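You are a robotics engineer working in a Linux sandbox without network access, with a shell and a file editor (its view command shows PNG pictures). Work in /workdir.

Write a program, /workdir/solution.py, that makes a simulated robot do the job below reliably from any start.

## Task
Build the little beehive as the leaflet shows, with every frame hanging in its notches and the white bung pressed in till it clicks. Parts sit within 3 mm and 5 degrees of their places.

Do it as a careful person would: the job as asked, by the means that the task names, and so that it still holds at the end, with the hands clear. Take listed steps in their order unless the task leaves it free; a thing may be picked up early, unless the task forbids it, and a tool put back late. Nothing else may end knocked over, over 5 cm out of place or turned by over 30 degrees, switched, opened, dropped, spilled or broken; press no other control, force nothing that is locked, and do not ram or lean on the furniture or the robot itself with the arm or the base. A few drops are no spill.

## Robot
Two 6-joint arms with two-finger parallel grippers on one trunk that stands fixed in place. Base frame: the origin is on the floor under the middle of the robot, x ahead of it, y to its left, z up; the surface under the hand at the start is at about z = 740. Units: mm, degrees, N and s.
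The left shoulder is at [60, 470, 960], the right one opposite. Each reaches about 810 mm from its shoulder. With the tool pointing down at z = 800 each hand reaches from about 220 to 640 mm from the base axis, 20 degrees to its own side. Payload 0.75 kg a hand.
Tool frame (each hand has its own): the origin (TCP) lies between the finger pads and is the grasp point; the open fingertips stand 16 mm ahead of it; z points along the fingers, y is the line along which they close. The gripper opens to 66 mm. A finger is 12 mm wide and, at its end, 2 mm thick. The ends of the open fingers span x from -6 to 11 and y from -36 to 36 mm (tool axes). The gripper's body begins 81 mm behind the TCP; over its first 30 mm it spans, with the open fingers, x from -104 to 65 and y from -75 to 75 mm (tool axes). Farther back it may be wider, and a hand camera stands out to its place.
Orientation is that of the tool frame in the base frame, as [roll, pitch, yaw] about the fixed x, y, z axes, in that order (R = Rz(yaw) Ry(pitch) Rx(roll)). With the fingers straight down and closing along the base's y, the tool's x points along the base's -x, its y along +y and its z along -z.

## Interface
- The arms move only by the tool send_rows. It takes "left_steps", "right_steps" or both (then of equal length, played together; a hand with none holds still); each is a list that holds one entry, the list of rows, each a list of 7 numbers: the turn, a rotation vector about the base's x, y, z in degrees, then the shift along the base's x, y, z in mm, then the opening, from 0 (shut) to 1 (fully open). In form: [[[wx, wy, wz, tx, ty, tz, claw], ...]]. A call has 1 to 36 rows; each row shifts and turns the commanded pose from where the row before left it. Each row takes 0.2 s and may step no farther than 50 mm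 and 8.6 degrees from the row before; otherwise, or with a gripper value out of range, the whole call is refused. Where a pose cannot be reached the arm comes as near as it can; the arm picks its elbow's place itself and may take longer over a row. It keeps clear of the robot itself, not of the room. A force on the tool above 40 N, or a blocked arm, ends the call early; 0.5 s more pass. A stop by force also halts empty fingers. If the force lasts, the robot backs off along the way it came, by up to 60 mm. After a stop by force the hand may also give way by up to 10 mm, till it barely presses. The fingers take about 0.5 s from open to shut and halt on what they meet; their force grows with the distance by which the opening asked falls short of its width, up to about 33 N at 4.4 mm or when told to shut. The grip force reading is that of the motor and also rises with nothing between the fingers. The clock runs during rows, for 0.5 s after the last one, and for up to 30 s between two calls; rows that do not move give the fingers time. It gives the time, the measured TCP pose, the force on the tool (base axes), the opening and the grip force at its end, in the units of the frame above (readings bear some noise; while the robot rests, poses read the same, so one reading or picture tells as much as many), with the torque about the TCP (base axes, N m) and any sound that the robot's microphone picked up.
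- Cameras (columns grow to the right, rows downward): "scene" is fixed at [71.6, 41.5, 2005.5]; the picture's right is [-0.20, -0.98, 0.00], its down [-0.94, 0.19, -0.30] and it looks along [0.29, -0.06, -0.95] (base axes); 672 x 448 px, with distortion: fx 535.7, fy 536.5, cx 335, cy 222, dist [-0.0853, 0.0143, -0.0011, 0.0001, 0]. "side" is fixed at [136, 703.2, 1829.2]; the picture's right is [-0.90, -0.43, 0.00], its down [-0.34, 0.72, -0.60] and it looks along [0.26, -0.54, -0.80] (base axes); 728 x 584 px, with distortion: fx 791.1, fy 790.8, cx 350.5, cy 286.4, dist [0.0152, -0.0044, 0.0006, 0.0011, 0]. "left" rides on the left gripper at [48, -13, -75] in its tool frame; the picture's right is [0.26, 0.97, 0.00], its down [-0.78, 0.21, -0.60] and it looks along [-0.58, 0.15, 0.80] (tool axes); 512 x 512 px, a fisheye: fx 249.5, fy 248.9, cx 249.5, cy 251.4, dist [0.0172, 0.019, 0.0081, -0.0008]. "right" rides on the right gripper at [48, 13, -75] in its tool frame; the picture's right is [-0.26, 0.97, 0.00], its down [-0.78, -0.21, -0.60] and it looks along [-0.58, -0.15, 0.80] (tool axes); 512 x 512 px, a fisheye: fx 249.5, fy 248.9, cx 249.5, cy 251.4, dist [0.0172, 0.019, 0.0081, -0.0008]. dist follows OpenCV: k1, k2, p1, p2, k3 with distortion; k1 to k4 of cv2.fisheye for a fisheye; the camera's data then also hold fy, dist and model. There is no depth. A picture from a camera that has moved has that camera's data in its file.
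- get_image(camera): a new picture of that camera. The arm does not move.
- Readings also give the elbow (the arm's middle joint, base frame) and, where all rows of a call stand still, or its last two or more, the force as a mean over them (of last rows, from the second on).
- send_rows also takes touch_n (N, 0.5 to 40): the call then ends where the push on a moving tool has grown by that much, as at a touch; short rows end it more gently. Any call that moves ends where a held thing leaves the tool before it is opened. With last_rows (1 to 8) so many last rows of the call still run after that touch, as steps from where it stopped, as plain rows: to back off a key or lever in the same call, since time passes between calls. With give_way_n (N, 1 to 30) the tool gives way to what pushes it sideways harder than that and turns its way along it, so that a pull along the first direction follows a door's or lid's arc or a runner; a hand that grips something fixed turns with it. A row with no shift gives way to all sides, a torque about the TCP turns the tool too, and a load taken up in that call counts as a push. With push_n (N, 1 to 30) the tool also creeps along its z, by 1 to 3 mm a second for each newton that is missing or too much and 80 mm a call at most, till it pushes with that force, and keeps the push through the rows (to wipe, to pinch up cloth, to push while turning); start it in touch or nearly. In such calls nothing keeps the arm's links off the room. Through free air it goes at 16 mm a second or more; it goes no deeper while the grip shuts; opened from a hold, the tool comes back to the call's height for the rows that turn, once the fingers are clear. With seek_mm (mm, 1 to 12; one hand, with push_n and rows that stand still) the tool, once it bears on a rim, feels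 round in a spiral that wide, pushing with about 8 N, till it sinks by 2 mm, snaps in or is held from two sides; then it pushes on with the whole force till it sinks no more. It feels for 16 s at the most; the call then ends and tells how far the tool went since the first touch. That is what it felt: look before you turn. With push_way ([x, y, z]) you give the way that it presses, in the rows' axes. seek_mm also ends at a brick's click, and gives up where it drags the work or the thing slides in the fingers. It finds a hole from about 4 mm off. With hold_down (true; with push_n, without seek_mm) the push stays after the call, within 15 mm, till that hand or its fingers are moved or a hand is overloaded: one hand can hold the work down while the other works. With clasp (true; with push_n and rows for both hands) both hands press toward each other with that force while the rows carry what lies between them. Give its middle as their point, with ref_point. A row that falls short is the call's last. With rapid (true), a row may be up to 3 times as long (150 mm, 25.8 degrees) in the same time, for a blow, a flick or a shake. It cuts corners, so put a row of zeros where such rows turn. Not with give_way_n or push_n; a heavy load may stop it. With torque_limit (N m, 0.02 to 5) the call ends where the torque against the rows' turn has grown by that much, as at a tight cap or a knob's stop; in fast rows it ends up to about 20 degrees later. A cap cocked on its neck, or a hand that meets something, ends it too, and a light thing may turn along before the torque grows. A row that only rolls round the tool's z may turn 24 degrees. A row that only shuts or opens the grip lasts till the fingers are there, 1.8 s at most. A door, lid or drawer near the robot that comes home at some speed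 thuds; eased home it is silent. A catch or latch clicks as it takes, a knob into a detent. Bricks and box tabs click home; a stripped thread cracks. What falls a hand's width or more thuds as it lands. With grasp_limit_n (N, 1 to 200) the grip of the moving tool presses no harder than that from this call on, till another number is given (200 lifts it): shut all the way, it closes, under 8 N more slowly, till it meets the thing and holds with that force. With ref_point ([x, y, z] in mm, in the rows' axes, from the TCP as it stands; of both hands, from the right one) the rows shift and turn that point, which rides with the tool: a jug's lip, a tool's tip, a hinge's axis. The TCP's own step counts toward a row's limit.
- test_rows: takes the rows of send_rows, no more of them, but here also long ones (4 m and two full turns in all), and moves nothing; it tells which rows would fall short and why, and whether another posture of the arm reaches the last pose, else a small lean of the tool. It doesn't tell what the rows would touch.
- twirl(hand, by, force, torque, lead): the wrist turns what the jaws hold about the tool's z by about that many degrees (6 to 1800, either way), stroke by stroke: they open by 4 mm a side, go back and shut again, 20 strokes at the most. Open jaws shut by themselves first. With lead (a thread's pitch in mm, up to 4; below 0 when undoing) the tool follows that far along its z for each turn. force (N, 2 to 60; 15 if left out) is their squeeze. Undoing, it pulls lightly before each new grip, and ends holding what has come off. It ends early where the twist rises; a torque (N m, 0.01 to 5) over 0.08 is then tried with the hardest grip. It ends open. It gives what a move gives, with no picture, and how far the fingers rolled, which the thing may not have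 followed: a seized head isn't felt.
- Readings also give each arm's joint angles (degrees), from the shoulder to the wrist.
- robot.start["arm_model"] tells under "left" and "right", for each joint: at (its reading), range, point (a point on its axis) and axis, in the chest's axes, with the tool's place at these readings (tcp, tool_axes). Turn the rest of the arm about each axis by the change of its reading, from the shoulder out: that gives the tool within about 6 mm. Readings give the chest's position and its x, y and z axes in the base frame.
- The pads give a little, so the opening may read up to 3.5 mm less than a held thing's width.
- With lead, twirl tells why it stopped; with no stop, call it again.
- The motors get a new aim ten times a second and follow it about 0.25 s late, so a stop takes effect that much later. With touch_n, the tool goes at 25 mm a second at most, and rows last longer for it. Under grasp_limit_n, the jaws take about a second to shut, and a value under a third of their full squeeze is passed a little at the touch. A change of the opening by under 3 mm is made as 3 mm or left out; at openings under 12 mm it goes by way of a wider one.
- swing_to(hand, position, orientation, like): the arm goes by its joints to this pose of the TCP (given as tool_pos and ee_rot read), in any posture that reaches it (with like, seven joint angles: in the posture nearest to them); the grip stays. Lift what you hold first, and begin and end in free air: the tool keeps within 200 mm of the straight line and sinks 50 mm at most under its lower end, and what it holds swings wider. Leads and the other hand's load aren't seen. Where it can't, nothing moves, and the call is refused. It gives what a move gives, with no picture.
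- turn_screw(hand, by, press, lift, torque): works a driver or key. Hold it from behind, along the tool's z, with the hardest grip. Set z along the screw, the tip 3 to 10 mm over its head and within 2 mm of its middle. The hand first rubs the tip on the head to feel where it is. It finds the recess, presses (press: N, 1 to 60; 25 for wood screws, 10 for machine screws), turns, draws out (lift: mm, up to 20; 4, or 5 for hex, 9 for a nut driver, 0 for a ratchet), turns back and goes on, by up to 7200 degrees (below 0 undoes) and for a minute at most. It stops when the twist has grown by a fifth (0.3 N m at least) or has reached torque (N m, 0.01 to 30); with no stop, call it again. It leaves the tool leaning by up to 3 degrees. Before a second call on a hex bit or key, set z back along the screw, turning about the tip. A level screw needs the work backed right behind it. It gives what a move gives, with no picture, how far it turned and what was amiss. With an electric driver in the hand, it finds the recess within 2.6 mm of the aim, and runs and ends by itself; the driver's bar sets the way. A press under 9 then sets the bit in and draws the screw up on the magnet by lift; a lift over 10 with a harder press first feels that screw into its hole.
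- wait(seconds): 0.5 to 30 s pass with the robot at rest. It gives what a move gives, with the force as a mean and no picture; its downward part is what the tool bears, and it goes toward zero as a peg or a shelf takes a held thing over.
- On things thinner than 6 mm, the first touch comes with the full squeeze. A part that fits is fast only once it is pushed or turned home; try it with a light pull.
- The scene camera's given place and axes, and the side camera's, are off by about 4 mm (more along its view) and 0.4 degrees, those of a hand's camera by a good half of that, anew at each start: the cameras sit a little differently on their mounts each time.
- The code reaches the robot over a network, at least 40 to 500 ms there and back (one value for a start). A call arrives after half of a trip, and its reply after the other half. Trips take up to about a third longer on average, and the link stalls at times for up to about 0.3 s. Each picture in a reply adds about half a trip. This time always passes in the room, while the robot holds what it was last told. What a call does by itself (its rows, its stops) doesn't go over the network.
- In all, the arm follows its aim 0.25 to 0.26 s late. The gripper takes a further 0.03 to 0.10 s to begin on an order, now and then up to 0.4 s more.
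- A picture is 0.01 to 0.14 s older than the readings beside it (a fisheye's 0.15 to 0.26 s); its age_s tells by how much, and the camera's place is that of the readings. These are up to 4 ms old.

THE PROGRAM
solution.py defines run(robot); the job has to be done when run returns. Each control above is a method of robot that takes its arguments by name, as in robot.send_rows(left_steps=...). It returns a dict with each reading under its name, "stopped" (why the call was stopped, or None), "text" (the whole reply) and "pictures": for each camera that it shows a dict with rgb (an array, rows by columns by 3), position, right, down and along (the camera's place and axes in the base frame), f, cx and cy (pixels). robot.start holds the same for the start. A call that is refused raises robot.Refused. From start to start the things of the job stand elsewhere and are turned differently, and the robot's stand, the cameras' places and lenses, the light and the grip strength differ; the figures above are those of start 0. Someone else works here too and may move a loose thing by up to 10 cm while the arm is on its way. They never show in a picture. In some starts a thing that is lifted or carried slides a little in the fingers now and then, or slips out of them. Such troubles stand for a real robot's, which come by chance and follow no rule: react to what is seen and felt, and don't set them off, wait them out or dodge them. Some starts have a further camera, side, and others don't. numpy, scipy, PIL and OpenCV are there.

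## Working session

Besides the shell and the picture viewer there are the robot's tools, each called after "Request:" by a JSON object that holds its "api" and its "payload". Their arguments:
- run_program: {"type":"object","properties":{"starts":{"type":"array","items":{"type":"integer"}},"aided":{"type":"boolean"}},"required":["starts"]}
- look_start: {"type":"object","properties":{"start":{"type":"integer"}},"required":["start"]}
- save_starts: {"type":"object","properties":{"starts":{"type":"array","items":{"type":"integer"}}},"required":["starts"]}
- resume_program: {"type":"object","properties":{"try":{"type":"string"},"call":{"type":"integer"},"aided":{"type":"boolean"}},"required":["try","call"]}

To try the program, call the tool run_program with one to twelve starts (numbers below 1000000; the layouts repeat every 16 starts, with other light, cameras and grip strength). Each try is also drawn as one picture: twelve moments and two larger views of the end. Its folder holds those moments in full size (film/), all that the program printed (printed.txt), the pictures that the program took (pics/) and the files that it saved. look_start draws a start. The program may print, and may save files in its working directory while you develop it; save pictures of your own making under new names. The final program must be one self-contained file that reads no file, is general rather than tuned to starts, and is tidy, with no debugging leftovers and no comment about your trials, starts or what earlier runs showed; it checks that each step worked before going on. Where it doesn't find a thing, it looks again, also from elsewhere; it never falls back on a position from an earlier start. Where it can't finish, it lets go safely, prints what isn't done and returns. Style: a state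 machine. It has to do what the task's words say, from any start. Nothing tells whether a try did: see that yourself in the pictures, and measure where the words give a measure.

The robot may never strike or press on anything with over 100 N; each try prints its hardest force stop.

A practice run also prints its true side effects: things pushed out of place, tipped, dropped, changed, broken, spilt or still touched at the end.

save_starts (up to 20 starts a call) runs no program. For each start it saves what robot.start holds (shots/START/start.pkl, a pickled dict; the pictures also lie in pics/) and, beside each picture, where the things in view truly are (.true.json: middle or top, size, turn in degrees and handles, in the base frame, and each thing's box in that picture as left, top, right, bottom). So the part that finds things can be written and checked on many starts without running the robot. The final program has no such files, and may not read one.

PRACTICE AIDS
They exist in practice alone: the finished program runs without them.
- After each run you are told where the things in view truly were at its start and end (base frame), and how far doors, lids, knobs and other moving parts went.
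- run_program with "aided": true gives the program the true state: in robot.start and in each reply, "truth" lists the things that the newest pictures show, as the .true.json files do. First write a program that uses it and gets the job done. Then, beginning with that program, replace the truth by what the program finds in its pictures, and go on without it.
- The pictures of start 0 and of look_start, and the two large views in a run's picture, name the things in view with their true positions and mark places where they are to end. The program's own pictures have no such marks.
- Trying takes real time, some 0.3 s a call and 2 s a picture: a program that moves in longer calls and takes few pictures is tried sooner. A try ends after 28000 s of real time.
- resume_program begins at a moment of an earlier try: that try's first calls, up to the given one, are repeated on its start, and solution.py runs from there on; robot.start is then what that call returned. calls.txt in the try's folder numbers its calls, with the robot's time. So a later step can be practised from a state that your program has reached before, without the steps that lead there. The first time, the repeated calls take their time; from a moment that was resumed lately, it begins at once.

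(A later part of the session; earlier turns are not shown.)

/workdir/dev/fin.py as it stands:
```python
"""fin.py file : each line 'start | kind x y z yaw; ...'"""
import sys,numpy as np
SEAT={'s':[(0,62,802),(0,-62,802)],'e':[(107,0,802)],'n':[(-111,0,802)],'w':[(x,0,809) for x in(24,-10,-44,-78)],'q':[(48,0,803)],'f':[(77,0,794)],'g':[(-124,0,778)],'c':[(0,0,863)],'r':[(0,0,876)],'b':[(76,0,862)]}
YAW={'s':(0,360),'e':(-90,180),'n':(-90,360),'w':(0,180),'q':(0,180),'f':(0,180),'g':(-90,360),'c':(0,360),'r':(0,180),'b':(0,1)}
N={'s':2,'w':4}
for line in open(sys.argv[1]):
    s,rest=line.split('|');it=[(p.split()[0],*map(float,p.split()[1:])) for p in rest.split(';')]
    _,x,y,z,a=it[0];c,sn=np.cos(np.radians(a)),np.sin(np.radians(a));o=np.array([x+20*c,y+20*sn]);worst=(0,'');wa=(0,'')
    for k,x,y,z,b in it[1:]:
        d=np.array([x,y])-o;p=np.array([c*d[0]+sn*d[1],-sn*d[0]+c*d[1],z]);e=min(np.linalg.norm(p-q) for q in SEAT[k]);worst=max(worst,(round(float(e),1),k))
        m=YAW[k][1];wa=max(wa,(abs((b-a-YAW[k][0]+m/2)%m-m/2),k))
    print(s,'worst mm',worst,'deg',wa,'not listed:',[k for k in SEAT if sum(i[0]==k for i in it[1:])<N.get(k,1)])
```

Request:
{"api": "run_program", "payload": {"starts": [301,302,303,304,305,306,307,308,309,310,311,312]}}

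```text
start 301: the program ran to its end; ended at 1370 s after 878 calls; force stops 0; side effects: none; picture: runs/057_start301/film.png
truly, at the start (base frame, mm): hive floor middle [477.0, -13.0, 809.0], turned -87.0 degrees; notched side wall middle [559.0, 341.0, 798.0], turned -98.0 degrees; notched side wall middle [611.0, 334.0, 798.0], turned -98.0 degrees; end wall middle [498.0, 282.0, 798.0], turned -98.0 degrees; entrance wall middle [514.0, 417.0, 798.0], turned -98.0 degrees; wax frame middle [358.0, 418.0, 808.0], turned -84.0 degrees; wax frame middle [363.0, 374.0, 808.0], turned -84.0 degrees; wax frame middle [367.0, 331.0, 808.0], turned -84.0 degrees; wax frame middle [372.0, 287.0, 808.0], turned -84.0 degrees; queen excluder middle [377.0, 243.0, 802.0], turned -84.0 degrees; candy feeder middle [325.0, -109.0, 782.0], turned 168.0 degrees; entrance gate middle [314.0, 82.0, 770.0], turned -91.0 degrees; crown board middle [428.0, -415.0, 751.0], turned -103.0 degrees; hive roof middle [624.0, -385.0, 768.0], turned 90.0 degrees; feed hole bung middle [600.0, -65.0, 750.0], turned 21.0 degrees; small parts block middle [324.0, 55.0, 753.0], turned -91.0 degrees
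truly, at the end (base frame, mm): hive floor middle [457.0, 1.0, 809.0], turned -109.0 degrees; notched side wall middle [510.0, -38.0, 802.0], turned -109.0 degrees; notched side wall middle [392.0, 2.0, 802.0], turned -109.0 degrees; end wall middle [416.0, -120.0, 802.0], turned -19.0 degrees; entrance wall middle [486.0, 87.0, 802.0], turned 161.0 degrees; wax frame middle [476.0, 55.0, 809.0], turned -109.0 degrees; wax frame middle [465.0, 24.0, 809.0], turned -109.0 degrees; wax frame middle [454.0, -8.0, 809.0], turned -109.0 degrees; wax frame middle [444.0, -41.0, 809.0], turned -109.0 degrees; queen excluder middle [437.0, -63.0, 803.0], turned -109.0 degrees; candy feeder middle [429.0, -91.0, 794.0], turned -108.0 degrees; entrance gate middle [491.0, 99.0, 778.0], turned 161.0 degrees; crown board middle [451.0, -19.0, 863.0], turned -109.0 degrees; hive roof middle [450.0, -18.0, 876.0], turned 71.0 degrees; feed hole bung middle [426.0, -91.0, 862.0], turned -74.0 degrees; frame cradle middle [367.0, 331.0, 791.0], turned -84.0 degrees
The hive is built.

start 302: the program ran to its end; ended at 1540 s after 876 calls; force stops 0; side effects: none; picture: runs/057_start302/film.png
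truly, at the start (base frame, mm): hive floor middle [567.0, -21.0, 809.0], turned 88.0 degrees; notched side wall middle [585.0, 337.0, 798.0], turned -87.0 degrees; notched side wall middle [637.0, 340.0, 798.0], turned -87.0 degrees; end wall middle [536.0, 267.0, 798.0], turned -87.0 degrees; entrance wall middle [525.0, 402.0, 798.0], turned -87.0 degrees; wax frame middle [408.0, 393.0, 808.0], turned -101.0 degrees; wax frame middle [399.0, 349.0, 808.0], turned -101.0 degrees; wax frame middle [391.0, 306.0, 808.0], turned -101.0 degrees; wax frame middle [383.0, 263.0, 808.0], turned -101.0 degrees; queen excluder middle [375.0, 220.0, 802.0], turned -101.0 degrees; candy feeder middle [314.0, -97.0, 782.0], turned -174.0 degrees; entrance gate middle [403.0, 105.0, 770.0], turned -120.0 degrees; crown board middle [357.0, -321.0, 751.0], turned -89.0 degrees; hive roof middle [573.0, -337.0, 768.0], turned -101.0 degrees; feed hole bung middle [435.0, -148.0, 750.0], turned 139.0 degrees; frame cradle middle [391.0, 306.0, 791.0], turned -101.0 degrees
truly, at the end (base frame, mm): hive floor middle [519.0, 66.0, 809.0], turned -105.0 degrees; notched side wall middle [574.0, 30.0, 802.0], turned -105.0 degrees; notched side wall middle [454.0, 62.0, 802.0], turned -105.0 degrees; end wall middle [487.0, -57.0, 802.0], turned -15.0 degrees; entrance wall middle [542.0, 154.0, 802.0], turned 166.0 degrees; wax frame middle [532.0, 121.0, 809.0], turned -105.0 degrees; wax frame middle [524.0, 90.0, 809.0], turned -105.0 degrees; wax frame middle [518.0, 56.0, 809.0], turned -105.0 degrees; wax frame middle [507.0, 23.0, 809.0], turned -105.0 degrees; queen excluder middle [501.0, -1.0, 803.0], turned -104.0 degrees; candy feeder middle [494.0, -28.0, 794.0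], turned -105.0 degrees; entrance gate middle [545.0, 167.0, 778.0], turned 166.0 degrees; crown board middle [514.0, 47.0, 863.0], turned -105.0 degrees; hive roof middle [515.0, 47.0, 876.0], turned -104.0 degrees; feed hole bung middle [495.0, -27.0, 862.0], turned 49.0 degrees; frame cradle middle [391.0, 306.0, 791.0], turned -101.0 degrees
Setback: the floor has moved
The hive is built.

start 303: the program ran to its end; ended at 1697 s after 980 calls; force stops 0; side effects: none; picture: runs/057_start303/film.png
truly, at the start (base frame, mm): hive floor middle [537.0, -51.0, 809.0], turned -3.0 degrees; notched side wall middle [584.0, 314.0, 798.0], turned -106.0 degrees; notched side wall middle [634.0, 300.0, 798.0], turned -106.0 degrees; end wall middle [515.0, 263.0, 798.0], turned -106.0 degrees; entrance wall middle [549.0, 395.0, 798.0], turned -106.0 degrees; wax frame middle [366.0, 415.0, 808.0], turned -88.0 degrees; wax frame middle [367.0, 371.0, 808.0], turned -88.0 degrees; wax frame middle [369.0, 327.0, 808.0], turned -88.0 degrees; wax frame middle [371.0, 283.0, 808.0], turned -88.0 degrees; queen excluder middle [373.0, 239.0, 802.0], turned -88.0 degrees; candy feeder middle [326.0, -112.0, 782.0], turned 16.0 degrees; entrance gate middle [323.0, 138.0, 770.0], turned -80.0 degrees; crown board middle [355.0, -337.0, 751.0], turned -95.0 degrees; hive roof middle [599.0, -363.0, 768.0], turned 26.0 degrees; feed hole bung middle [497.0, 78.0, 750.0], turned 95.0 degrees; frame cradle middle [369.0, 327.0, 791.0], turned -88.0 degrees
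truly, at the end (base frame, mm): hive floor middle [408.0, -27.0, 809.0], turned 7.0 degrees; notched side wall middle [422.0, 37.0, 802.0], turned 7.0 degrees; notched side wall middle [437.0, -86.0, 802.0], turned 7.0 degrees; end wall middle [535.0, -12.0, 802.0], turned -83.0 degrees; entrance wall middle [318.0, -37.0, 802.0], turned -83.0 degrees; wax frame middle [351.0, -33.0, 809.0], turned -173.0 degrees; wax frame middle [386.0, -30.0, 809.0], turned -173.0 degrees; wax frame middle [419.0, -24.0, 809.0], turned -173.0 degrees; wax frame middle [453.0, -21.0, 809.0], turned -173.0 degrees; queen excluder middle [478.0, -19.0, 803.0], turned -173.0 degrees; candy feeder middle [506.0, -15.0, 794.0], turned 7.0 degrees; entrance gate middle [305.0, -38.0, 778.0], turned -83.0 degrees; hive roof middle [429.0, -25.0, 876.0], turned 6.0 degrees; frame cradle middle [369.0, 327.0, 791.0], turned -88.0 degrees
Setback: the right arm stopped: stopped in row 10 (right hand): the held thing left the tool; the commanded pose is now the measured one
The hive is built.

start 304: the program ran to its end; ended at 1602 s after 1005 calls; force stops 0; side effects: none; picture: runs/057_start304/film.png
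truly, at the start (base frame, mm): hive floor middle [544.0, -141.0, 809.0], turned -170.0 degrees; notched side wall middle [572.0, 196.0, 798.0], turned -84.0 degrees; notched side wall middle [624.0, 201.0, 798.0], turned -84.0 degrees; end wall middle [527.0, 123.0, 798.0], turned -84.0 degrees; entrance wall middle [510.0, 258.0, 798.0], turned -84.0 degrees; wax frame middle [383.0, 355.0, 808.0], turned -84.0 degrees; wax frame middle [387.0, 311.0, 808.0], turned -84.0 degrees; wax frame middle [391.0, 267.0, 808.0], turned -84.0 degrees; wax frame middle [396.0, 224.0, 808.0], turned -84.0 degrees; queen excluder middle [400.0, 180.0, 802.0], turned -84.0 degrees; candy feeder middle [353.0, -162.0, 782.0], turned -1.0 degrees; entrance gate middle [317.0, 52.0, 770.0], turned -80.0 degrees; crown board middle [364.0, -383.0, 751.0], turned -86.0 degrees; hive roof middle [581.0, -421.0, 768.0], turned 85.0 degrees; feed hole bung middle [479.0, 6.0, 750.0], turned -103.0 degrees; folded green t-shirt middle [478.0, 935.0, 771.0], turned -89.0 degrees
truly, at the end (base frame, mm): hive floor middle [430.0, -79.0, 809.0], turned 33.0 degrees; notched side wall middle [413.0, -16.0, 802.0], turned 33.0 degrees; notched side wall middle [481.0, -120.0, 802.0], turned 33.0 degrees; end wall middle [537.0, -10.0, 802.0], turned -57.0 degrees; entrance wall middle [354.0, -127.0, 802.0], turned -57.0 degrees; wax frame middle [382.0, -112.0, 809.0], turned -147.0 degrees; wax frame middle [411.0, -92.0, 809.0], turned -146.0 degrees; wax frame middle [438.0, -73.0, 809.0], turned -147.0 degrees; queen excluder middle [489.0, -43.0, 803.0], turned -147.0 degrees; candy feeder middle [513.0, -27.0, 794.0], turned 33.0 degrees; entrance gate middle [343.0, -134.0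, 778.0], turned -57.0 degrees; crown board middle [447.0, -69.0, 863.0], turned 33.0 degrees; hive roof middle [447.0, -69.0, 876.0], turned 33.0 degrees; feed hole bung middle [511.0, -28.0, 862.0], turned -68.0 degrees
The hive is built.

start 305: the program ran to its end; ended at 1359 s after 844 calls; force stops 0; side effects: none; picture: runs/057_start305/film.png
truly, at the start (base frame, mm): hive floor middle [559.0, -46.0, 809.0], turned -83.0 degrees; notched side wall middle [590.0, 296.0, 798.0], turned -103.0 degrees; notched side wall middle [641.0, 285.0, 798.0], turned -103.0 degrees; end wall middle [524.0, 242.0, 798.0], turned -103.0 degrees; entrance wall middle [551.0, 375.0, 798.0], turned -103.0 degrees; wax frame middle [395.0, 413.0, 808.0], turned -92.0 degrees; wax frame middle [393.0, 369.0, 808.0], turned -92.0 degrees; wax frame middle [391.0, 325.0, 808.0], turned -92.0 degrees; wax frame middle [390.0, 281.0, 808.0], turned -92.0 degrees; queen excluder middle [388.0, 237.0, 802.0], turned -92.0 degrees; candy feeder middle [327.0, -138.0, 782.0], turned -38.0 degrees; entrance gate middle [389.0, 110.0, 770.0], turned -90.0 degrees; crown board middle [446.0, -361.0, 751.0], turned -87.0 degrees; hive roof middle [664.0, -368.0, 768.0], turned 89.0 degrees; feed hole bung middle [358.0, -38.0, 750.0], turned 113.0 degrees; small parts block middle [399.0, 82.0, 753.0], turned -90.0 degrees
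truly, at the end (base frame, mm): hive floor middle [514.0, 21.0, 809.0], turned -99.0 degrees; notched side wall middle [572.0, -8.0, 802.0], turned -99.0 degrees; notched side wall middle [449.0, 11.0, 802.0], turned -99.0 degrees; end wall middle [493.0, -104.0, 802.0], turned 171.0 degrees; entrance wall middle [528.0, 111.0, 802.0], turned 171.0 degrees; wax frame middle [523.0, 78.0, 809.0], turned -99.0 degrees; wax frame middle [519.0, 44.0, 809.0], turned -99.0 degrees; wax frame middle [512.0, 11.0, 809.0], turned -99.0 degrees; wax frame middle [507.0, -23.0, 809.0], turned -99.0 degrees; queen excluder middle [503.0, -47.0, 803.0], turned -99.0 degrees; candy feeder middle [497.0, -75.0, 794.0], turned -99.0 degrees; entrance gate middle [530.0, 124.0, 778.0], turned 171.0 degrees; crown board middle [510.0, 2.0, 863.0], turned -99.0 degrees; hive roof middle [512.0, 3.0, 876.0], turned 81.0 degrees; feed hole bung middle [498.0, -73.0, 862.0], turned 148.0 degrees; frame cradle middle [391.0, 325.0, 791.0], turned -92.0 degrees
The hive is built.

start 306: the program ran to its end; ended at 1859 s after 983 calls; force stops 0; side effects: none; picture: runs/057_start306/film.png
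truly, at the start (base frame, mm): hive floor middle [566.0, -108.0, 809.0], turned -90.0 degrees; notched side wall middle [549.0, 217.0, 798.0], turned -92.0 degrees; notched side wall middle [601.0, 215.0, 798.0], turned -92.0 degrees; end wall middle [495.0, 150.0, 798.0], turned -92.0 degrees; entrance wall middle [495.0, 286.0, 798.0], turned -92.0 degrees; wax frame middle [356.0, 319.0, 808.0], turned -86.0 degrees; wax frame middle [359.0, 275.0, 808.0], turned -86.0 degrees; wax frame middle [362.0, 231.0, 808.0], turned -86.0 degrees; wax frame middle [365.0, 187.0, 808.0], turned -86.0 degrees; queen excluder middle [368.0, 143.0, 802.0], turned -86.0 degrees; candy feeder middle [427.0, 5.0, 782.0], turned -14.0 degrees; entrance gate middle [315.0, -48.0, 770.0], turned -78.0 degrees; crown board middle [450.0, -450.0, 751.0], turned -67.0 degrees; hive roof middle [685.0, -490.0, 768.0], turned -92.0 degrees; feed hole bung middle [410.0, -192.0, 750.0], turned 35.0 degrees; frame cradle middle [362.0, 231.0, 791.0], turned -86.0 degrees
truly, at the end (base frame, mm): hive floor middle [504.0, -14.0, 809.0], turned 12.0 degrees; notched side wall middle [512.0, 51.0, 802.0], turned 12.0 degrees; notched side wall middle [536.0, -71.0, 802.0], turned 12.0 degrees; end wall middle [629.0, 12.0, 802.0], turned -78.0 degrees; entrance wall middle [415.0, -33.0, 802.0], turned -78.0 degrees; wax frame middle [447.0, -27.0, 809.0], turned -169.0 degrees; wax frame middle [482.0, -20.0, 809.0], turned -169.0 degrees; wax frame middle [515.0, -13.0, 809.0], turned -169.0 degrees; wax frame middle [547.0, -4.0, 809.0], turned -169.0 degrees; queen excluder middle [572.0, -1.0, 803.0], turned -169.0 degrees; candy feeder middle [601.0, 5.0, 794.0], turned -168.0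 degrees; entrance gate middle [402.0, -35.0, 778.0], turned -78.0 degrees; crown board middle [524.0, -10.0, 863.0], turned 12.0 degrees; hive roof middle [524.0, -10.0, 876.0], turned 12.0 degrees; feed hole bung middle [599.0, 6.0, 862.0], turned -33.0 degrees
Setback: the right arm stopped: stopped in row 6 (right hand): the held thing left the tool; the commanded pose is now the measured one
Setback: the crown board is not where it was
The hive is built.

start 307: the program ran to its end; ended at 1215 s after 789 calls; force stops 0; side effects: none; picture: runs/057_start307/film.png
truly, at the start (base frame, mm): hive floor middle [489.0, -54.0, 809.0], turned -86.0 degrees; notched side wall middle [531.0, 281.0, 798.0], turned -90.0 degrees; notched side wall middle [583.0, 281.0, 798.0], turned -90.0 degrees; end wall middle [479.0, 213.0, 798.0], turned -90.0 degrees; entrance wall middle [475.0, 349.0, 798.0], turned -90.0 degrees; wax frame middle [331.0, 352.0, 808.0], turned -78.0 degrees; wax frame middle [341.0, 309.0, 808.0], turned -78.0 degrees; wax frame middle [350.0, 266.0, 808.0], turned -78.0 degrees; wax frame middle [360.0, 223.0, 808.0], turned -78.0 degrees; queen excluder middle [369.0, 181.0, 802.0], turned -78.0 degrees; candy feeder middle [325.0, -167.0, 782.0], turned 128.0 degrees; entrance gate middle [281.0, 57.0, 770.0], turned -68.0 degrees; crown board middle [312.0, -415.0, 751.0], turned -80.0 degrees; hive roof middle [512.0, -428.0, 768.0], turned 90.0 degrees; feed hole bung middle [298.0, -258.0, 750.0], turned -82.0 degrees; small parts block middle [301.0, 35.0, 753.0], turned -68.0 degrees
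truly, at the end (base frame, mm): hive floor middle [449.0, -3.0, 809.0], turned -115.0 degrees; notched side wall middle [497.0, -46.0, 802.0], turned -115.0 degrees; notched side wall middle [384.0, 4.0, 802.0], turned -115.0 degrees; entrance wall middle [487.0, 80.0, 802.0], turned 155.0 degrees; wax frame middle [474.0, 48.0, 809.0], turned -114.0 degrees; wax frame middle [459.0, 18.0, 809.0], turned -114.0 degrees; wax frame middle [444.0, -12.0, 809.0], turned -114.0 degrees; candy feeder middle [410.0, -91.0, 794.0], turned -115.0 degrees; entrance gate middle [493.0, 91.0, 778.0], turned 155.0 degrees; crown board middle [441.0, -22.0, 863.0], turned -114.0 degrees; hive roof middle [442.0, -20.0, 876.0], turned 65.0 degrees; feed hole bung middle [409.0, -91.0, 862.0], turned -43.0 degrees
The hive is built.

start 308: the program ran to its end; ended at 1348 s after 834 calls; force stops 0; side effects: none; picture: runs/057_start308/film.png
truly, at the start (base frame, mm): hive floor middle [453.0, -60.0, 809.0], turned -96.0 degrees; notched side wall middle [544.0, 282.0, 798.0], turned -90.0 degrees; notched side wall middle [596.0, 282.0, 798.0], turned -90.0 degrees; end wall middle [492.0, 214.0, 798.0], turned -90.0 degrees; entrance wall middle [488.0, 350.0, 798.0], turned -90.0 degrees; wax frame middle [357.0, 411.0, 808.0], turned -81.0 degrees; wax frame middle [364.0, 368.0, 808.0], turned -81.0 degrees; wax frame middle [370.0, 324.0, 808.0], turned -81.0 degrees; wax frame middle [377.0, 281.0, 808.0], turned -81.0 degrees; queen excluder middle [384.0, 237.0, 802.0], turned -81.0 degrees; candy feeder middle [615.0, -144.0, 782.0], turned -19.0 degrees; entrance gate middle [291.0, 70.0, 770.0], turned -103.0 degrees; crown board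 middle [333.0, -414.0, 751.0], turned -99.0 degrees; hive roof middle [549.0, -406.0, 768.0], turned -95.0 degrees; feed hole bung middle [626.0, 51.0, 750.0], turned 5.0 degrees; frame cradle middle [370.0, 324.0, 791.0], turned -81.0 degrees
truly, at the end (base frame, mm): hive floor middle [407.0, -4.0, 809.0], turned -117.0 degrees; notched side wall middle [454.0, -49.0, 802.0], turned -117.0 degrees; notched side wall middle [343.0, 5.0, 802.0], turned -117.0 degrees; end wall middle [349.0, -118.0, 802.0], turned -27.0 degrees; entrance wall middle [448.0, 78.0, 802.0], turned 153.0 degrees; wax frame middle [433.0, 48.0, 809.0], turned -116.0 degrees; wax frame middle [403.0, -12.0, 809.0], turned -116.0 degrees; wax frame middle [388.0, -43.0, 809.0], turned -116.0 degrees; queen excluder middle [377.0, -66.0, 803.0], turned -116.0 degrees; candy feeder middle [364.0, -90.0, 794.0], turned -117.0 degrees; entrance gate middle [454.0, 89.0, 778.0], turned 153.0 degrees; crown board middle [398.0, -23.0, 863.0], turned -117.0 degrees; hive roof middle [399.0, -23.0, 876.0], turned -117.0 degrees; feed hole bung middle [364.0, -91.0, 862.0], turned 30.0 degrees; frame cradle middle [370.0, 324.0, 791.0], turned -81.0 degrees
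The hive is built.

start 309: the program ran to its end; ended at 1470 s after 812 calls; force stops 0; side effects: none; picture: runs/057_start309/film.png
truly, at the start (base frame, mm): hive floor middle [540.0, -48.0, 809.0], turned 2.0 degrees; notched side wall middle [552.0, 251.0, 798.0], turned -90.0 degrees; notched side wall middle [604.0, 251.0, 798.0], turned -90.0 degrees; end wall middle [499.0, 184.0, 798.0], turned -90.0 degrees; entrance wall middle [496.0, 320.0, 798.0], turned -90.0 degrees; wax frame middle [390.0, 329.0, 808.0], turned -96.0 degrees; wax frame middle [386.0, 285.0, 808.0], turned -96.0 degrees; wax frame middle [382.0, 241.0, 808.0], turned -96.0 degrees; wax frame middle [378.0, 198.0, 808.0], turned -96.0 degrees; queen excluder middle [373.0, 154.0, 802.0], turned -96.0 degrees; candy feeder middle [401.0, -232.0, 782.0], turned 138.0 degrees; entrance gate middle [328.0, 42.0, 770.0], turned -86.0 degrees; crown board middle [415.0, -439.0, 751.0], turned -76.0 degrees; hive roof middle [738.0, -470.0, 768.0], turned 27.0 degrees; feed hole bung middle [299.0, -182.0, 750.0], turned 26.0 degrees; small parts block middle [341.0, 15.0, 753.0], turned -86.0 degrees
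truly, at the end (base frame, mm): hive floor middle [468.0, -26.0, 809.0], turned -108.0 degrees; notched side wall middle [522.0, -63.0, 802.0], turned -108.0 degrees; notched side wall middle [403.0, -26.0, 802.0], turned -108.0 degrees; end wall middle [429.0, -147.0, 802.0], turned -18.0 degrees; entrance wall middle [496.0, 61.0, 802.0], turned 162.0 degrees; wax frame middle [486.0, 29.0, 809.0], turned -108.0 degrees; wax frame middle [477.0, -3.0, 809.0], turned -107.0 degrees; wax frame middle [466.0, -35.0, 809.0], turned -108.0 degrees; wax frame middle [455.0, -67.0, 809.0], turned -107.0 degrees; queen excluder middle [447.0, -91.0, 803.0], turned -108.0 degrees; candy feeder middle [437.0, -119.0, 794.0], turned 72.0 degrees; entrance gate middle [501.0, 73.0, 778.0], turned 162.0 degrees; crown board middle [463.0, -45.0, 863.0], turned -108.0 degrees; hive roof middle [462.0, -46.0, 876.0], turned 72.0 degrees; feed hole bung middle [439.0, -117.0, 862.0], turned -2.0 degrees
The hive is built.

start 310: the program ran to its end; ended at 1405 s after 880 calls; force stops 0; side effects: none; picture: runs/057_start310/film.png
truly, at the start (base frame, mm): hive floor middle [529.0, -8.0, 809.0], turned -120.0 degrees; notched side wall middle [604.0, 336.0, 798.0], turned -87.0 degrees; notched side wall middle [656.0, 338.0, 798.0], turned -87.0 degrees; end wall middle [556.0, 265.0, 798.0], turned -87.0 degrees; entrance wall middle [544.0, 400.0, 798.0], turned -87.0 degrees; wax frame middle [407.0, 383.0, 808.0], turned -99.0 degrees; wax frame middle [400.0, 340.0, 808.0], turned -99.0 degrees; wax frame middle [393.0, 296.0, 808.0], turned -99.0 degrees; wax frame middle [387.0, 253.0, 808.0], turned -99.0 degrees; queen excluder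 middle [380.0, 209.0, 802.0], turned -99.0 degrees; candy feeder middle [333.0, -95.0, 782.0], turned 165.0 degrees; entrance gate middle [325.0, 121.0, 770.0], turned -87.0 degrees; crown board middle [374.0, -360.0, 751.0], turned -99.0 degrees; hive roof middle [586.0, -350.0, 768.0], turned -81.0 degrees; feed hole bung middle [325.0, 4.0, 750.0], turned 79.0 degrees; small parts block middle [337.0, 95.0, 753.0], turned -87.0 degrees
truly, at the end (base frame, mm): hive floor middle [476.0, 64.0, 809.0], turned -118.0 degrees; notched side wall middle [521.0, 16.0, 802.0], turned -118.0 degrees; notched side wall middle [411.0, 75.0, 802.0], turned -118.0 degrees; end wall middle [416.0, -48.0, 802.0], turned -28.0 degrees; entrance wall middle [518.0, 144.0, 802.0], turned 152.0 degrees; wax frame middle [504.0, 114.0, 809.0], turned -118.0 degrees; wax frame middle [488.0, 83.0, 809.0], turned -118.0 degrees; wax frame middle [472.0, 54.0, 809.0], turned -118.0 degrees; wax frame middle [454.0, 24.0, 809.0], turned -118.0 degrees; queen excluder middle [443.0, 2.0, 803.0], turned -118.0 degrees; candy feeder middle [430.0, -22.0, 794.0], turned 62.0 degrees; entrance gate middle [525.0, 155.0, 778.0], turned 152.0 degrees; crown board middle [466.0, 46.0, 863.0], turned -118.0 degrees; hive roof middle [468.0, 47.0, 876.0], turned 62.0 degrees; feed hole bung middle [430.0, -21.0, 862.0], turned 115.0 degrees; frame cradle middle [393.0, 296.0, 791.0], turned -99.0 degrees
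Setback: the roof is not where it was
The hive is built.

start 311: the program ran to its end; ended at 3273 s after 1735 calls; force stops 1, the hardest at 40 N; side effects: none; picture: runs/057_start311/film.png
truly, at the start (base frame, mm): hive floor middle [595.0, -111.0, 809.0], turned -165.0 degrees; notched side wall middle [643.0, 214.0, 798.0], turned -89.0 degrees; notched side wall middle [695.0, 215.0, 798.0], turned -89.0 degrees; end wall middle [592.0, 145.0, 798.0], turned -89.0 degrees; entrance wall middle [585.0, 281.0, 798.0], turned -89.0 degrees; wax frame middle [414.0, 383.0, 808.0], turned -75.0 degrees; wax frame middle [425.0, 341.0, 808.0], turned -75.0 degrees; wax frame middle [437.0, 298.0, 808.0], turned -75.0 degrees; wax frame middle [448.0, 256.0, 808.0], turned -75.0 degrees; queen excluder middle [460.0, 213.0, 802.0], turned -75.0 degrees; candy feeder middle [390.0, -108.0, 782.0], turned -5.0 degrees; entrance gate middle [460.0, 116.0, 770.0], turned -80.0 degrees; crown board middle [434.0, -351.0, 751.0], turned -88.0 degrees; hive roof middle [651.0, -475.0, 768.0], turned 99.0 degrees; feed hole bung middle [584.0, 36.0, 750.0], turned 173.0 degrees; frame cradle middle [437.0, 298.0, 791.0], turned -75.0 degrees
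truly, at the end (base frame, mm): hive floor middle [458.0, -74.0, 809.0], turned 6.0 degrees; notched side wall middle [472.0, -10.0, 802.0], turned 6.0 degrees; notched side wall middle [483.0, -134.0, 802.0], turned 6.0 degrees; end wall middle [584.0, -61.0, 802.0], turned 96.0 degrees; entrance wall middle [367.0, -83.0, 802.0], turned -84.0 degrees; wax frame middle [400.0, -80.0, 809.0], turned -175.0 degrees; wax frame middle [434.0, -77.0, 809.0], turned -175.0 degrees; wax frame middle [468.0, -73.0, 809.0], turned -175.0 degrees; wax frame middle [501.0, -70.0, 809.0], turned -175.0 degrees; queen excluder middle [525.0, -68.0, 803.0], turned -175.0 degrees; candy feeder middle [554.0, -64.0, 794.0], turned 6.0 degrees; entrance gate middle [354.0, -84.0, 778.0], turned -84.0 degrees; crown board middle [477.0, -71.0, 863.0], turned 6.0 degrees; hive roof middle [478.0, -72.0, 876.0], turned 6.0 degrees; feed hole bung middle [553.0, -64.0, 862.0], turned -167.0 degrees; frame cradle middle [430.0, 293.0, 791.0], turned -71.0 degrees
Setback: the entrance wall has moved
Setback: the right arm stopped: stopped in row 8 (right hand): the held thing left the tool; the commanded pose is now the measured one
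Setback: the excluder has shifted too far in the fingers
Setback: the excluder has shifted too far in the fingers
Setback: the left arm stopped: stopped in row 14 (left hand): the force on the tool passed its limit at 40 N (the readings are from after the stop); the commanded pose is now the measured one
Setback: the fingers did not get round the floor
Setback: the excluder is not where it was
Setback: the excluder is not where it was
Setback: the left arm stopped: stopped in row 5 (left hand): the held thing left the tool; the commanded pose is now the measured one
Setback: the excluder has shifted too far in the fingers
Setback: the frame is not where it was
Setback: the frame is not where it was
Setback: the frame is not where it was
Setback: the fingers did not get round the frame
Setback: the right arm stopped: stopped in row 6 (right hand): the held thing left the tool; the commanded pose is now the measured one
The hive is built.

start 312: the program ran to its end; ended at 710 s after 380 calls; force stops 0; side effects: none; picture: runs/057_start312/film.png
truly, at the start (base frame, mm): hive floor middle [538.0, -3.0, 809.0], turned -90.0 degrees; notched side wall middle [570.0, 350.0, 798.0], turned -82.0 degrees; notched side wall middle [621.0, 357.0, 798.0], turned -82.0 degrees; end wall middle [527.0, 275.0, 798.0], turned -82.0 degrees; entrance wall middle [505.0, 410.0, 798.0], turned -82.0 degrees; wax frame middle [388.0, 371.0, 808.0], turned -96.0 degrees; wax frame middle [384.0, 327.0, 808.0], turned -96.0 degrees; wax frame middle [379.0, 284.0, 808.0], turned -96.0 degrees; wax frame middle [374.0, 240.0, 808.0], turned -96.0 degrees; queen excluder middle [369.0, 196.0, 802.0], turned -96.0 degrees; candy feeder middle [374.0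, -111.0, 782.0], turned 173.0 degrees; entrance gate middle [386.0, 56.0, 770.0], turned -105.0 degrees; crown board middle [363.0, -338.0, 751.0], turned 88.0 degrees; hive roof middle [574.0, -363.0, 768.0], turned -72.0 degrees; feed hole bung middle [658.0, 114.0, 750.0], turned -129.0 degrees; small parts block middle [389.0, 27.0, 753.0], turned -105.0 degrees
truly, at the end (base frame, mm): hive floor middle [520.0, 66.0, 809.0], turned -103.0 degrees; notched side wall middle [576.0, 32.0, 802.0], turned -103.0 degrees; notched side wall middle [454.0, 60.0, 802.0], turned -103.0 degrees; end wall middle [491.0, -58.0, 802.0], turned -13.0 degrees; entrance wall middle [540.0, 154.0, 802.0], turned 167.0 degrees; wax frame middle [388.0, 371.0, 808.0], turned -96.0 degrees; wax frame middle [384.0, 327.0, 808.0], turned -96.0 degrees; wax frame middle [379.0, 284.0, 808.0], turned -96.0 degrees; wax frame middle [374.0, 240.0, 808.0], turned -96.0 degrees; queen excluder middle [369.0, 196.0, 802.0], turned -96.0 degrees; candy feeder middle [408.0, -117.0, 757.0], turned -13.0 degrees; entrance gate middle [542.0, 167.0, 778.0], turned 167.0 degrees; crown board middle [363.0, -338.0, 751.0], turned 88.0 degrees; hive roof middle [574.0, -363.0, 768.0], turned -72.0 degrees; feed hole bung middle [658.0, 114.0, 750.0], turned -129.0 degrees
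Setback: the right arm stopped: stopped in row 5 (right hand): the held thing left the tool; the commanded pose is now the measured one
Setback: no hand can bring the feeder to its place
Setback: no hand can bring the feeder to its place
Not fitted: feeder, excluder, frame, frame, frame, frame, crown board, bung, roof
```

```bash
cd /workdir/dev; cat fin2.py; head -c 900 f50.txt
```

```text
import sys,numpy as np,collections
from scipy.optimize import least_squares
exec(open('/workdir/dev/fin.py').read().split('for line')[0])
R=collections.defaultdict(list)
SIG={'h':(.3,.3),'s':(.6,.5),'e':(.5,.6),'n':(.6,.6),'c':(.8,.8),'r':(.9,.9),'b':(.9,.9),'g':(.8,.8),'w':(.8,9),'q':(.9,9),'f':(1.5,9)}
for f in sys.argv[1:]:
  for line in open(f):
    s,rest=line.split('|');it=[(p.split()[0],*map(float,p.split()[1:])) for p in rest.split(';')];SEAT['h']=[(-20,0,809)]
    def res(v):
        c,sn=np.cos(np.radians(v[2])),np.sin(np.radians(v[2]));o=[]
        for k,x,y,z,b in it:
            d=np.array([x,y])-v[:2];p=np.array([c*d[0]+sn*d[1],-sn*d[0]+c*d[1],z]);o.append(min((p-q for q in SEAT[k]),key=np.linalg.norm))
        return np.array(o)
    a=it[0][4];v=least_squares(lambda v:np.r_[(res(v)[:,:2]/[SIG[i[0]] for i in it]).ravel(),(v[2]-a)/.3],[it[0][1]+20*np.cos(np.radians(a)),it[0][2]+20*np.sin(np.radians(a)),a]).x
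    r=res(v);n=np.linalg.norm(r,axis=1);print(s,'worst %.1f'%n.max(),it[n.argmax()][0],r[n.argmax()].round(1))
    for i,x in zip(it,r): R[i[0]].append(x)
for k,v in R.items(): print(k,len(v),np.mean(v,0).round(1),np.std(v,0).round(1))
289|h 518 30 809 -105;s 574 -4 802 -105;s 453 26 802 -105;n 542 118 802 165;w 533 87 809 -104;w 524 54 809 -104;w 516 20 809 -104;w 507 -12 809 -105;q 500 -36 803 -104;f 494 -65 794 75;g 545 130 778 165;c 514 11 863 -105;r 515 11 876 75
290|h 497 -23 809 9;s 508 41 802 9;s 527 -81 802 9;e 623 -3 802 -81;n 408 -38 802 -81;w 441 -31 809 -171;w 474 -27 809 -171;w 508 -22 809 -171;w 541 -13 809 -171;q 565 -11 803 -170;f 593 -6 794 9;g 395 -40 778 -81;c 516 -20 863 9;r 518 -20 876 9;b 591 -9 862 -55
291|h 442 0 809 -114;s 490 -44 802 -114;s 377 7 802 -114;e 390 -115 802 -24;n 479 83 802 156;w 465 52 809 -114;w 452 22 809 -114;w 439 -9 809 -114;w 423 -39 809 -114;q 413 -63 803 -114;f 402 -88 794 66;c 435 -17 863 -114;r 434 -18 876 66;b 404 -87 862 41
292|h 407 4 809 -109;s 459 -36 802 -109;s 341 4 802 -109;e 366 -117 802 -19;n 436 90 802 161;w 425 59 809 -109;w 414 25 809 -109;w 404 -7 809 -10
```

View /workdir/runs/057_start312/film.png

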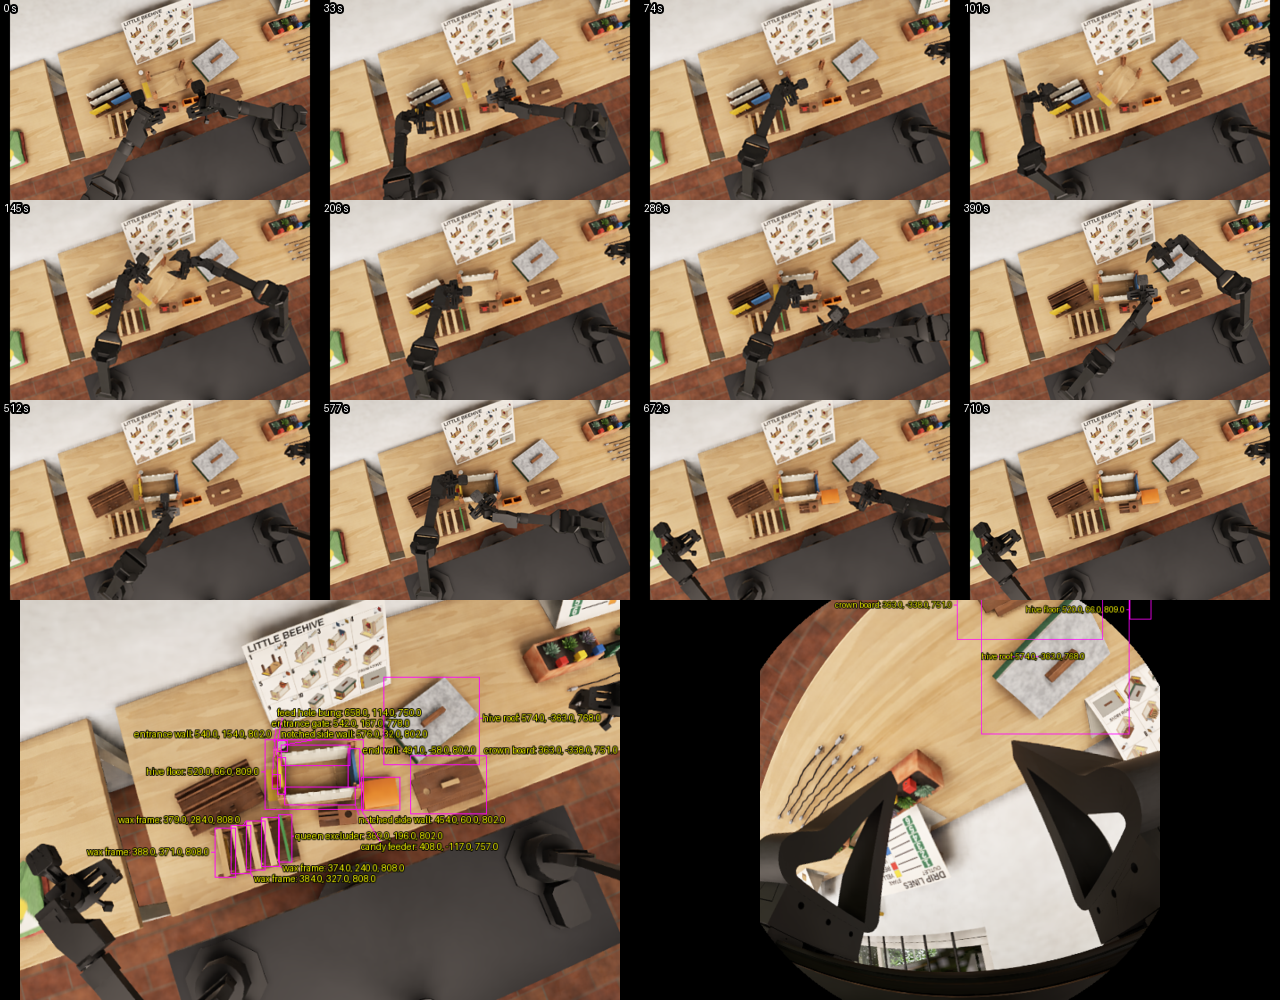

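View /workdir/runs/057_start311/film.png

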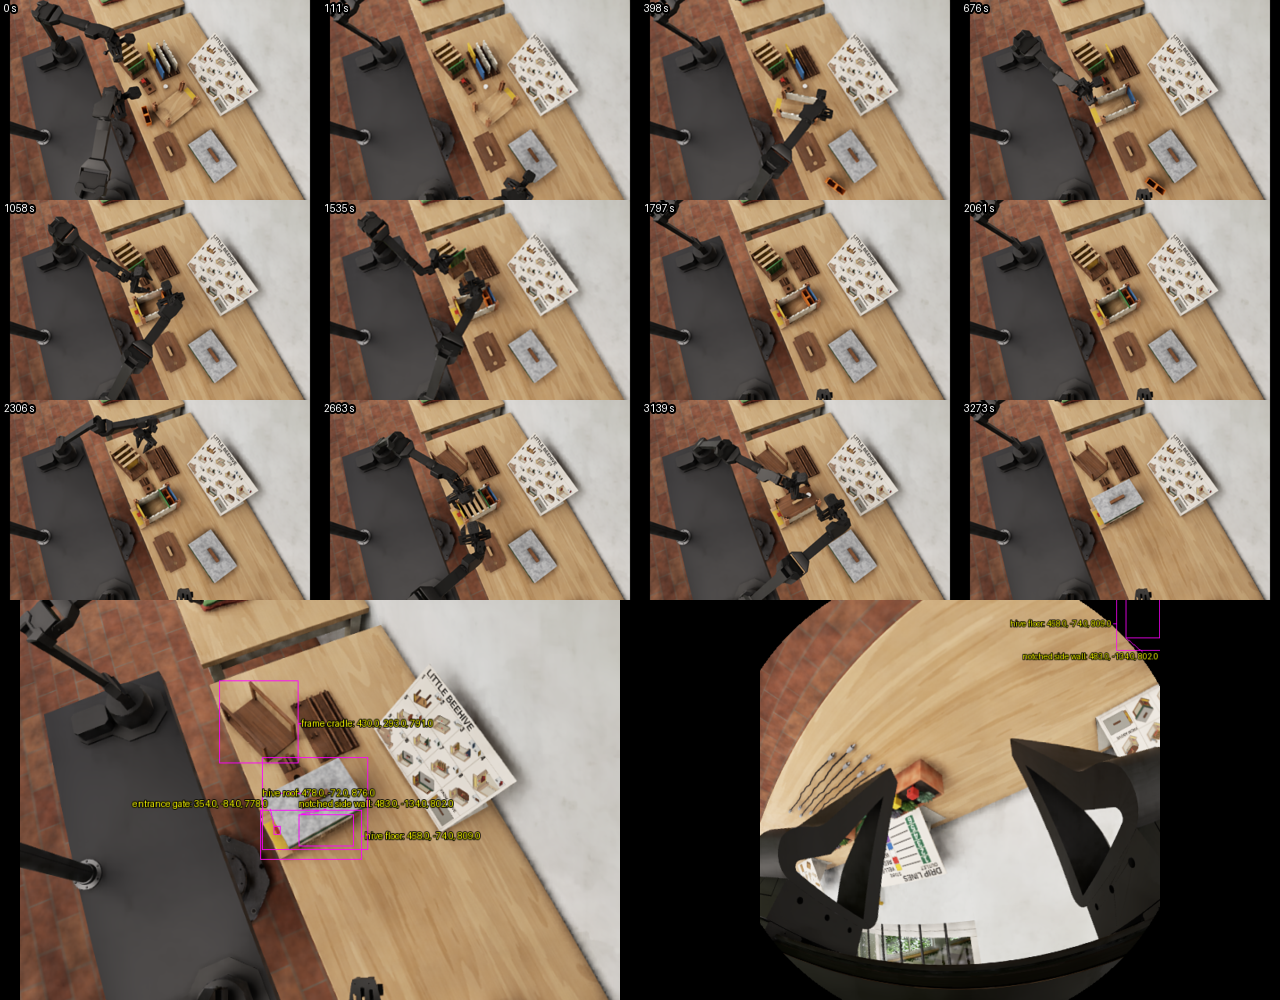

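```bash
cd /workdir/dev; export OMP_NUM_THREADS=1 OPENBLAS_NUM_THREADS=1; cat > f57.txt <<'E'
301|h 457 1 809 -109;s 510 -38 802 -109;s 392 2 802 -109;e 416 -120 802 -19;n 486 87 802 161;w 476 55 809 -109;w 465 24 809 -109;w 454 -8 809 -109;w 444 -41 809 -109;q 437 -63 803 -109;f 429 -91 794 -108;g 491 99 778 161;c 451 -19 863 -109;r 450 -18 876 71;b 426 -91 862 -74
302|h 519 66 809 -105;s 574 30 802 -105;s 454 62 802 -105;e 487 -57 802 -15;n 542 154 802 166;w 532 121 809 -105;w 524 90 809 -105;w 518 56 809 -105;w 507 23 809 -105;q 501 -1 803 -104;f 494 -28 794 -105;g 545 167 778 166;c 514 47 863 -105;r 515 47 876 -104;b 495 -27 862 49
303|h 408 -27 809 7;s 422 37 802 7;s 437 -86 802 7;e 535 -12 802 -83;n 318 -37 802 -83;w 351 -33 809 -173;w 386 -30 809 -173;w 419 -24 809 -173;w 453 -21 809 -173;q 478 -19 803 -173;f 506 -15 794 7;g 305 -38 778 -83;r 429 -25 876 6
304|h 430 -79 809 33;s 413 -16 802 33;s 481 -120 802 33;e 537 -10 802 -57;n 354 -127 802 -57;w 382 -112 809 -147;w 411 -92 809 -146;w 438 -73 809 -147;q 489 -43 803 -147;f 513 -27 794 33;g 343 -134 778 -57;c 447 -69 863 33;r 447 -69 876 33;b 511 -28 862 -68
305|h 514 21 809 -99;s 572 -8 802 -99;s 449 11 802 -99;e 493 -104 802 171;n 528 111 802 171;w 523 78 809 -99;w 519 44 809 -99;w 512 11 809 -99;w 507 -23 809 -99;q 503 -47 803 -99;f 497 -75 794 -99;g 530 124 778 171;c 510 2 863 -99;r 512 3 876 81;b 498 -73 862 148
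306|h 504 -14 809 12;s 512 51 802 12;s 536 -71 802 12;e 629 12 802 -78;n 415 -33 802 -78;w 447 -27 809 -169;w 482 -20 809 -169;w 515 -13 809 -169;w 547 -4 809 -169;q 572 -1 803 -169;f 601 5 794 -168;g 402 -35 778 -78;c 524 -10 863 12;r 524 -10 876 12;b 599 6 862 -33
307|h 449 -3 809 -115;s 497 -46 802 -115;s 384 4 802 -115;n 487 80 802 155;w 474 48 809 -114;w 459 18 809 -114;w 444 -12 809 -114;f 410 -91 794 -115;g 493 91 778 155;c 441 -22 863 -114;r 442 -20 876 65;b 409 -91 862 -43
308|h 407 -4 809 -117;s 454 -49 802 -117;s 343 5 802 -117;e 349 -118 802 -27;n 448 78 802 153;w 433 48 809 -116;w 403 -12 809 -116;w 388 -43 809 -116;q 377 -66 803 -116;f 364 -90 794 -117;g 454 89 778 153;c 398 -23 863 -117;r 399 -23 876 -117;b 364 -91 862 30
309|h 468 -26 809 -108;s 522 -63 802 -108;s 403 -26 802 -108;e 429 -147 802 -18;n 496 61 802 162;w 486 29 809 -108;w 477 -3 809 -107;w 466 -35 809 -108;w 455 -67 809 -107;q 447 -91 803 -108;f 437 -119 794 72;g 501 73 778 162;c 463 -45 863 -108;r 462 -46 876 72;b 439 -117 862 -2
310|h 476 64 809 -118;s 521 16 802 -118;s 411 75 802 -118;e 416 -48 802 -28;n 518 144 802 152;w 504 114 809 -118;w 488 83 809 -118;w 472 54 809 -118;w 454 24 809 -118;q 443 2 803 -118;f 430 -22 794 62;g 525 155 778 152;c 466 46 863 -118;r 468 47 876 62;b 430 -21 862 115
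311|h 458 -74 809 6;s 472 -10 802 6;s 483 -134 802 6;e 584 -61 802 96;n 367 -83 802 -84;w 400 -80 809 -175;w 434 -77 809 -175;w 468 -73 809 -175;w 501 -70 809 -175;q 525 -68 803 -175;f 554 -64 794 6;g 354 -84 778 -84;c 477 -71 863 6;r 478 -72 876 6;b 553 -64 862 -167
E
python3 fin2.py f57.txt; python3 fin.py f57.txt; for s in 301 302 303 304 305 306 307 308 309 310 311 312; do echo $s $(grep -ci "click\|snap" ../runs/057_start$s/calls.txt) $(grep -ci "thud" ../runs/057_start$s/calls.txt); done; head -5 ../runs/057_start311/calls.txt | cut -c1-300; ls ../runs/057_start311
```

```text
301 worst 3.1 f [-1.  3.  0.]
302 worst 2.0 w [ 1.3 -1.5  0. ]
303 worst 1.7 q [ 1.6 -0.3  0. ]
304 worst 1.9 w [-0.5 -1.9  0. ]
305 worst 2.2 r [-1.8  1.2  0. ]
306 worst 1.9 f [ 1.5 -1.1  0. ]
307 worst 1.8 r [-1.7  0.7  0. ]
308 worst 1.3 r [0.5 1.2 0. ]
309 worst 1.8 f [ 1.2 -1.3  0. ]
310 worst 2.0 r [-1.8  1.   0. ]
311 worst 1.1 c [-0.5  0.9  0. ]
h 11 [-0.2 -0.1  0. ] [0.3 0.1 0. ]
s 22 [0.1 0.  0. ] [0.7 0.3 0. ]
e 10 [ 0.2 -0.1  0. ] [0.4 0.3 0. ]
n 11 [-0.1 -0.1  0. ] [0.4 0.3 0. ]
w 41 [0.1 0.1 0. ] [0.6 0.9 0. ]
q 10 [ 0.7 -0.2  0. ] [0.8 0.9 0. ]
f 11 [ 0.2 -0.   0. ] [0.8 1.2 0. ]
g 11 [-0.1  0.4  0. ] [0.4 0.4 0. ]
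c 10 [0.  0.1 0. ] [0.5 0.6 0. ]
r 11 [-0.4  0.3  0. ] [1.  0.7 0. ]
b 10 [ 0.2 -0.   0. ] [0.6 0.4 0. ]
301 worst mm (3.6, 'f') deg (1.0, 'f') not listed: []
302 worst mm (2.3, 'w') deg (1.0, 'r') not listed: []
303 worst mm (2.5, 'q') deg (1.0, 'r') not listed: ['c', 'b']
304 worst mm (2.2, 'q') deg (1.0, 'w') not listed: ['w']
305 worst mm (2.1, 'r') deg (0.0, 'w') not listed: []
306 worst mm (2.4, 'f') deg (1.0, 'w') not listed: []
307 worst mm (2.0, 'f') deg (1.0, 'w') not listed: ['e', 'w', 'q']
308 worst mm (1.7, 'q') deg (1.0, 'w') not listed: ['w']
309 worst mm (1.7, 's') deg (1.0, 'w') not listed: []
310 worst mm (2.3, 'w') deg (0.0, 'w') not listed: []
311 worst mm (1.4, 's') deg (1.0, 'w') not listed: []
301 0 0
302 0 0
303 0 0
304 0 0
305 0 0
306 0 0
307 0 0
308 0 0
309 0 0
310 0 0
311 0 0
312 0 0
1 2.4 s swing_to
2 5.0 s swing_to
3 5.2 s get_image
4 8.8 s get_image
5 16.3 s send_rows
calls.txt
film
film.png
pics
printed.txt
solution.py
```

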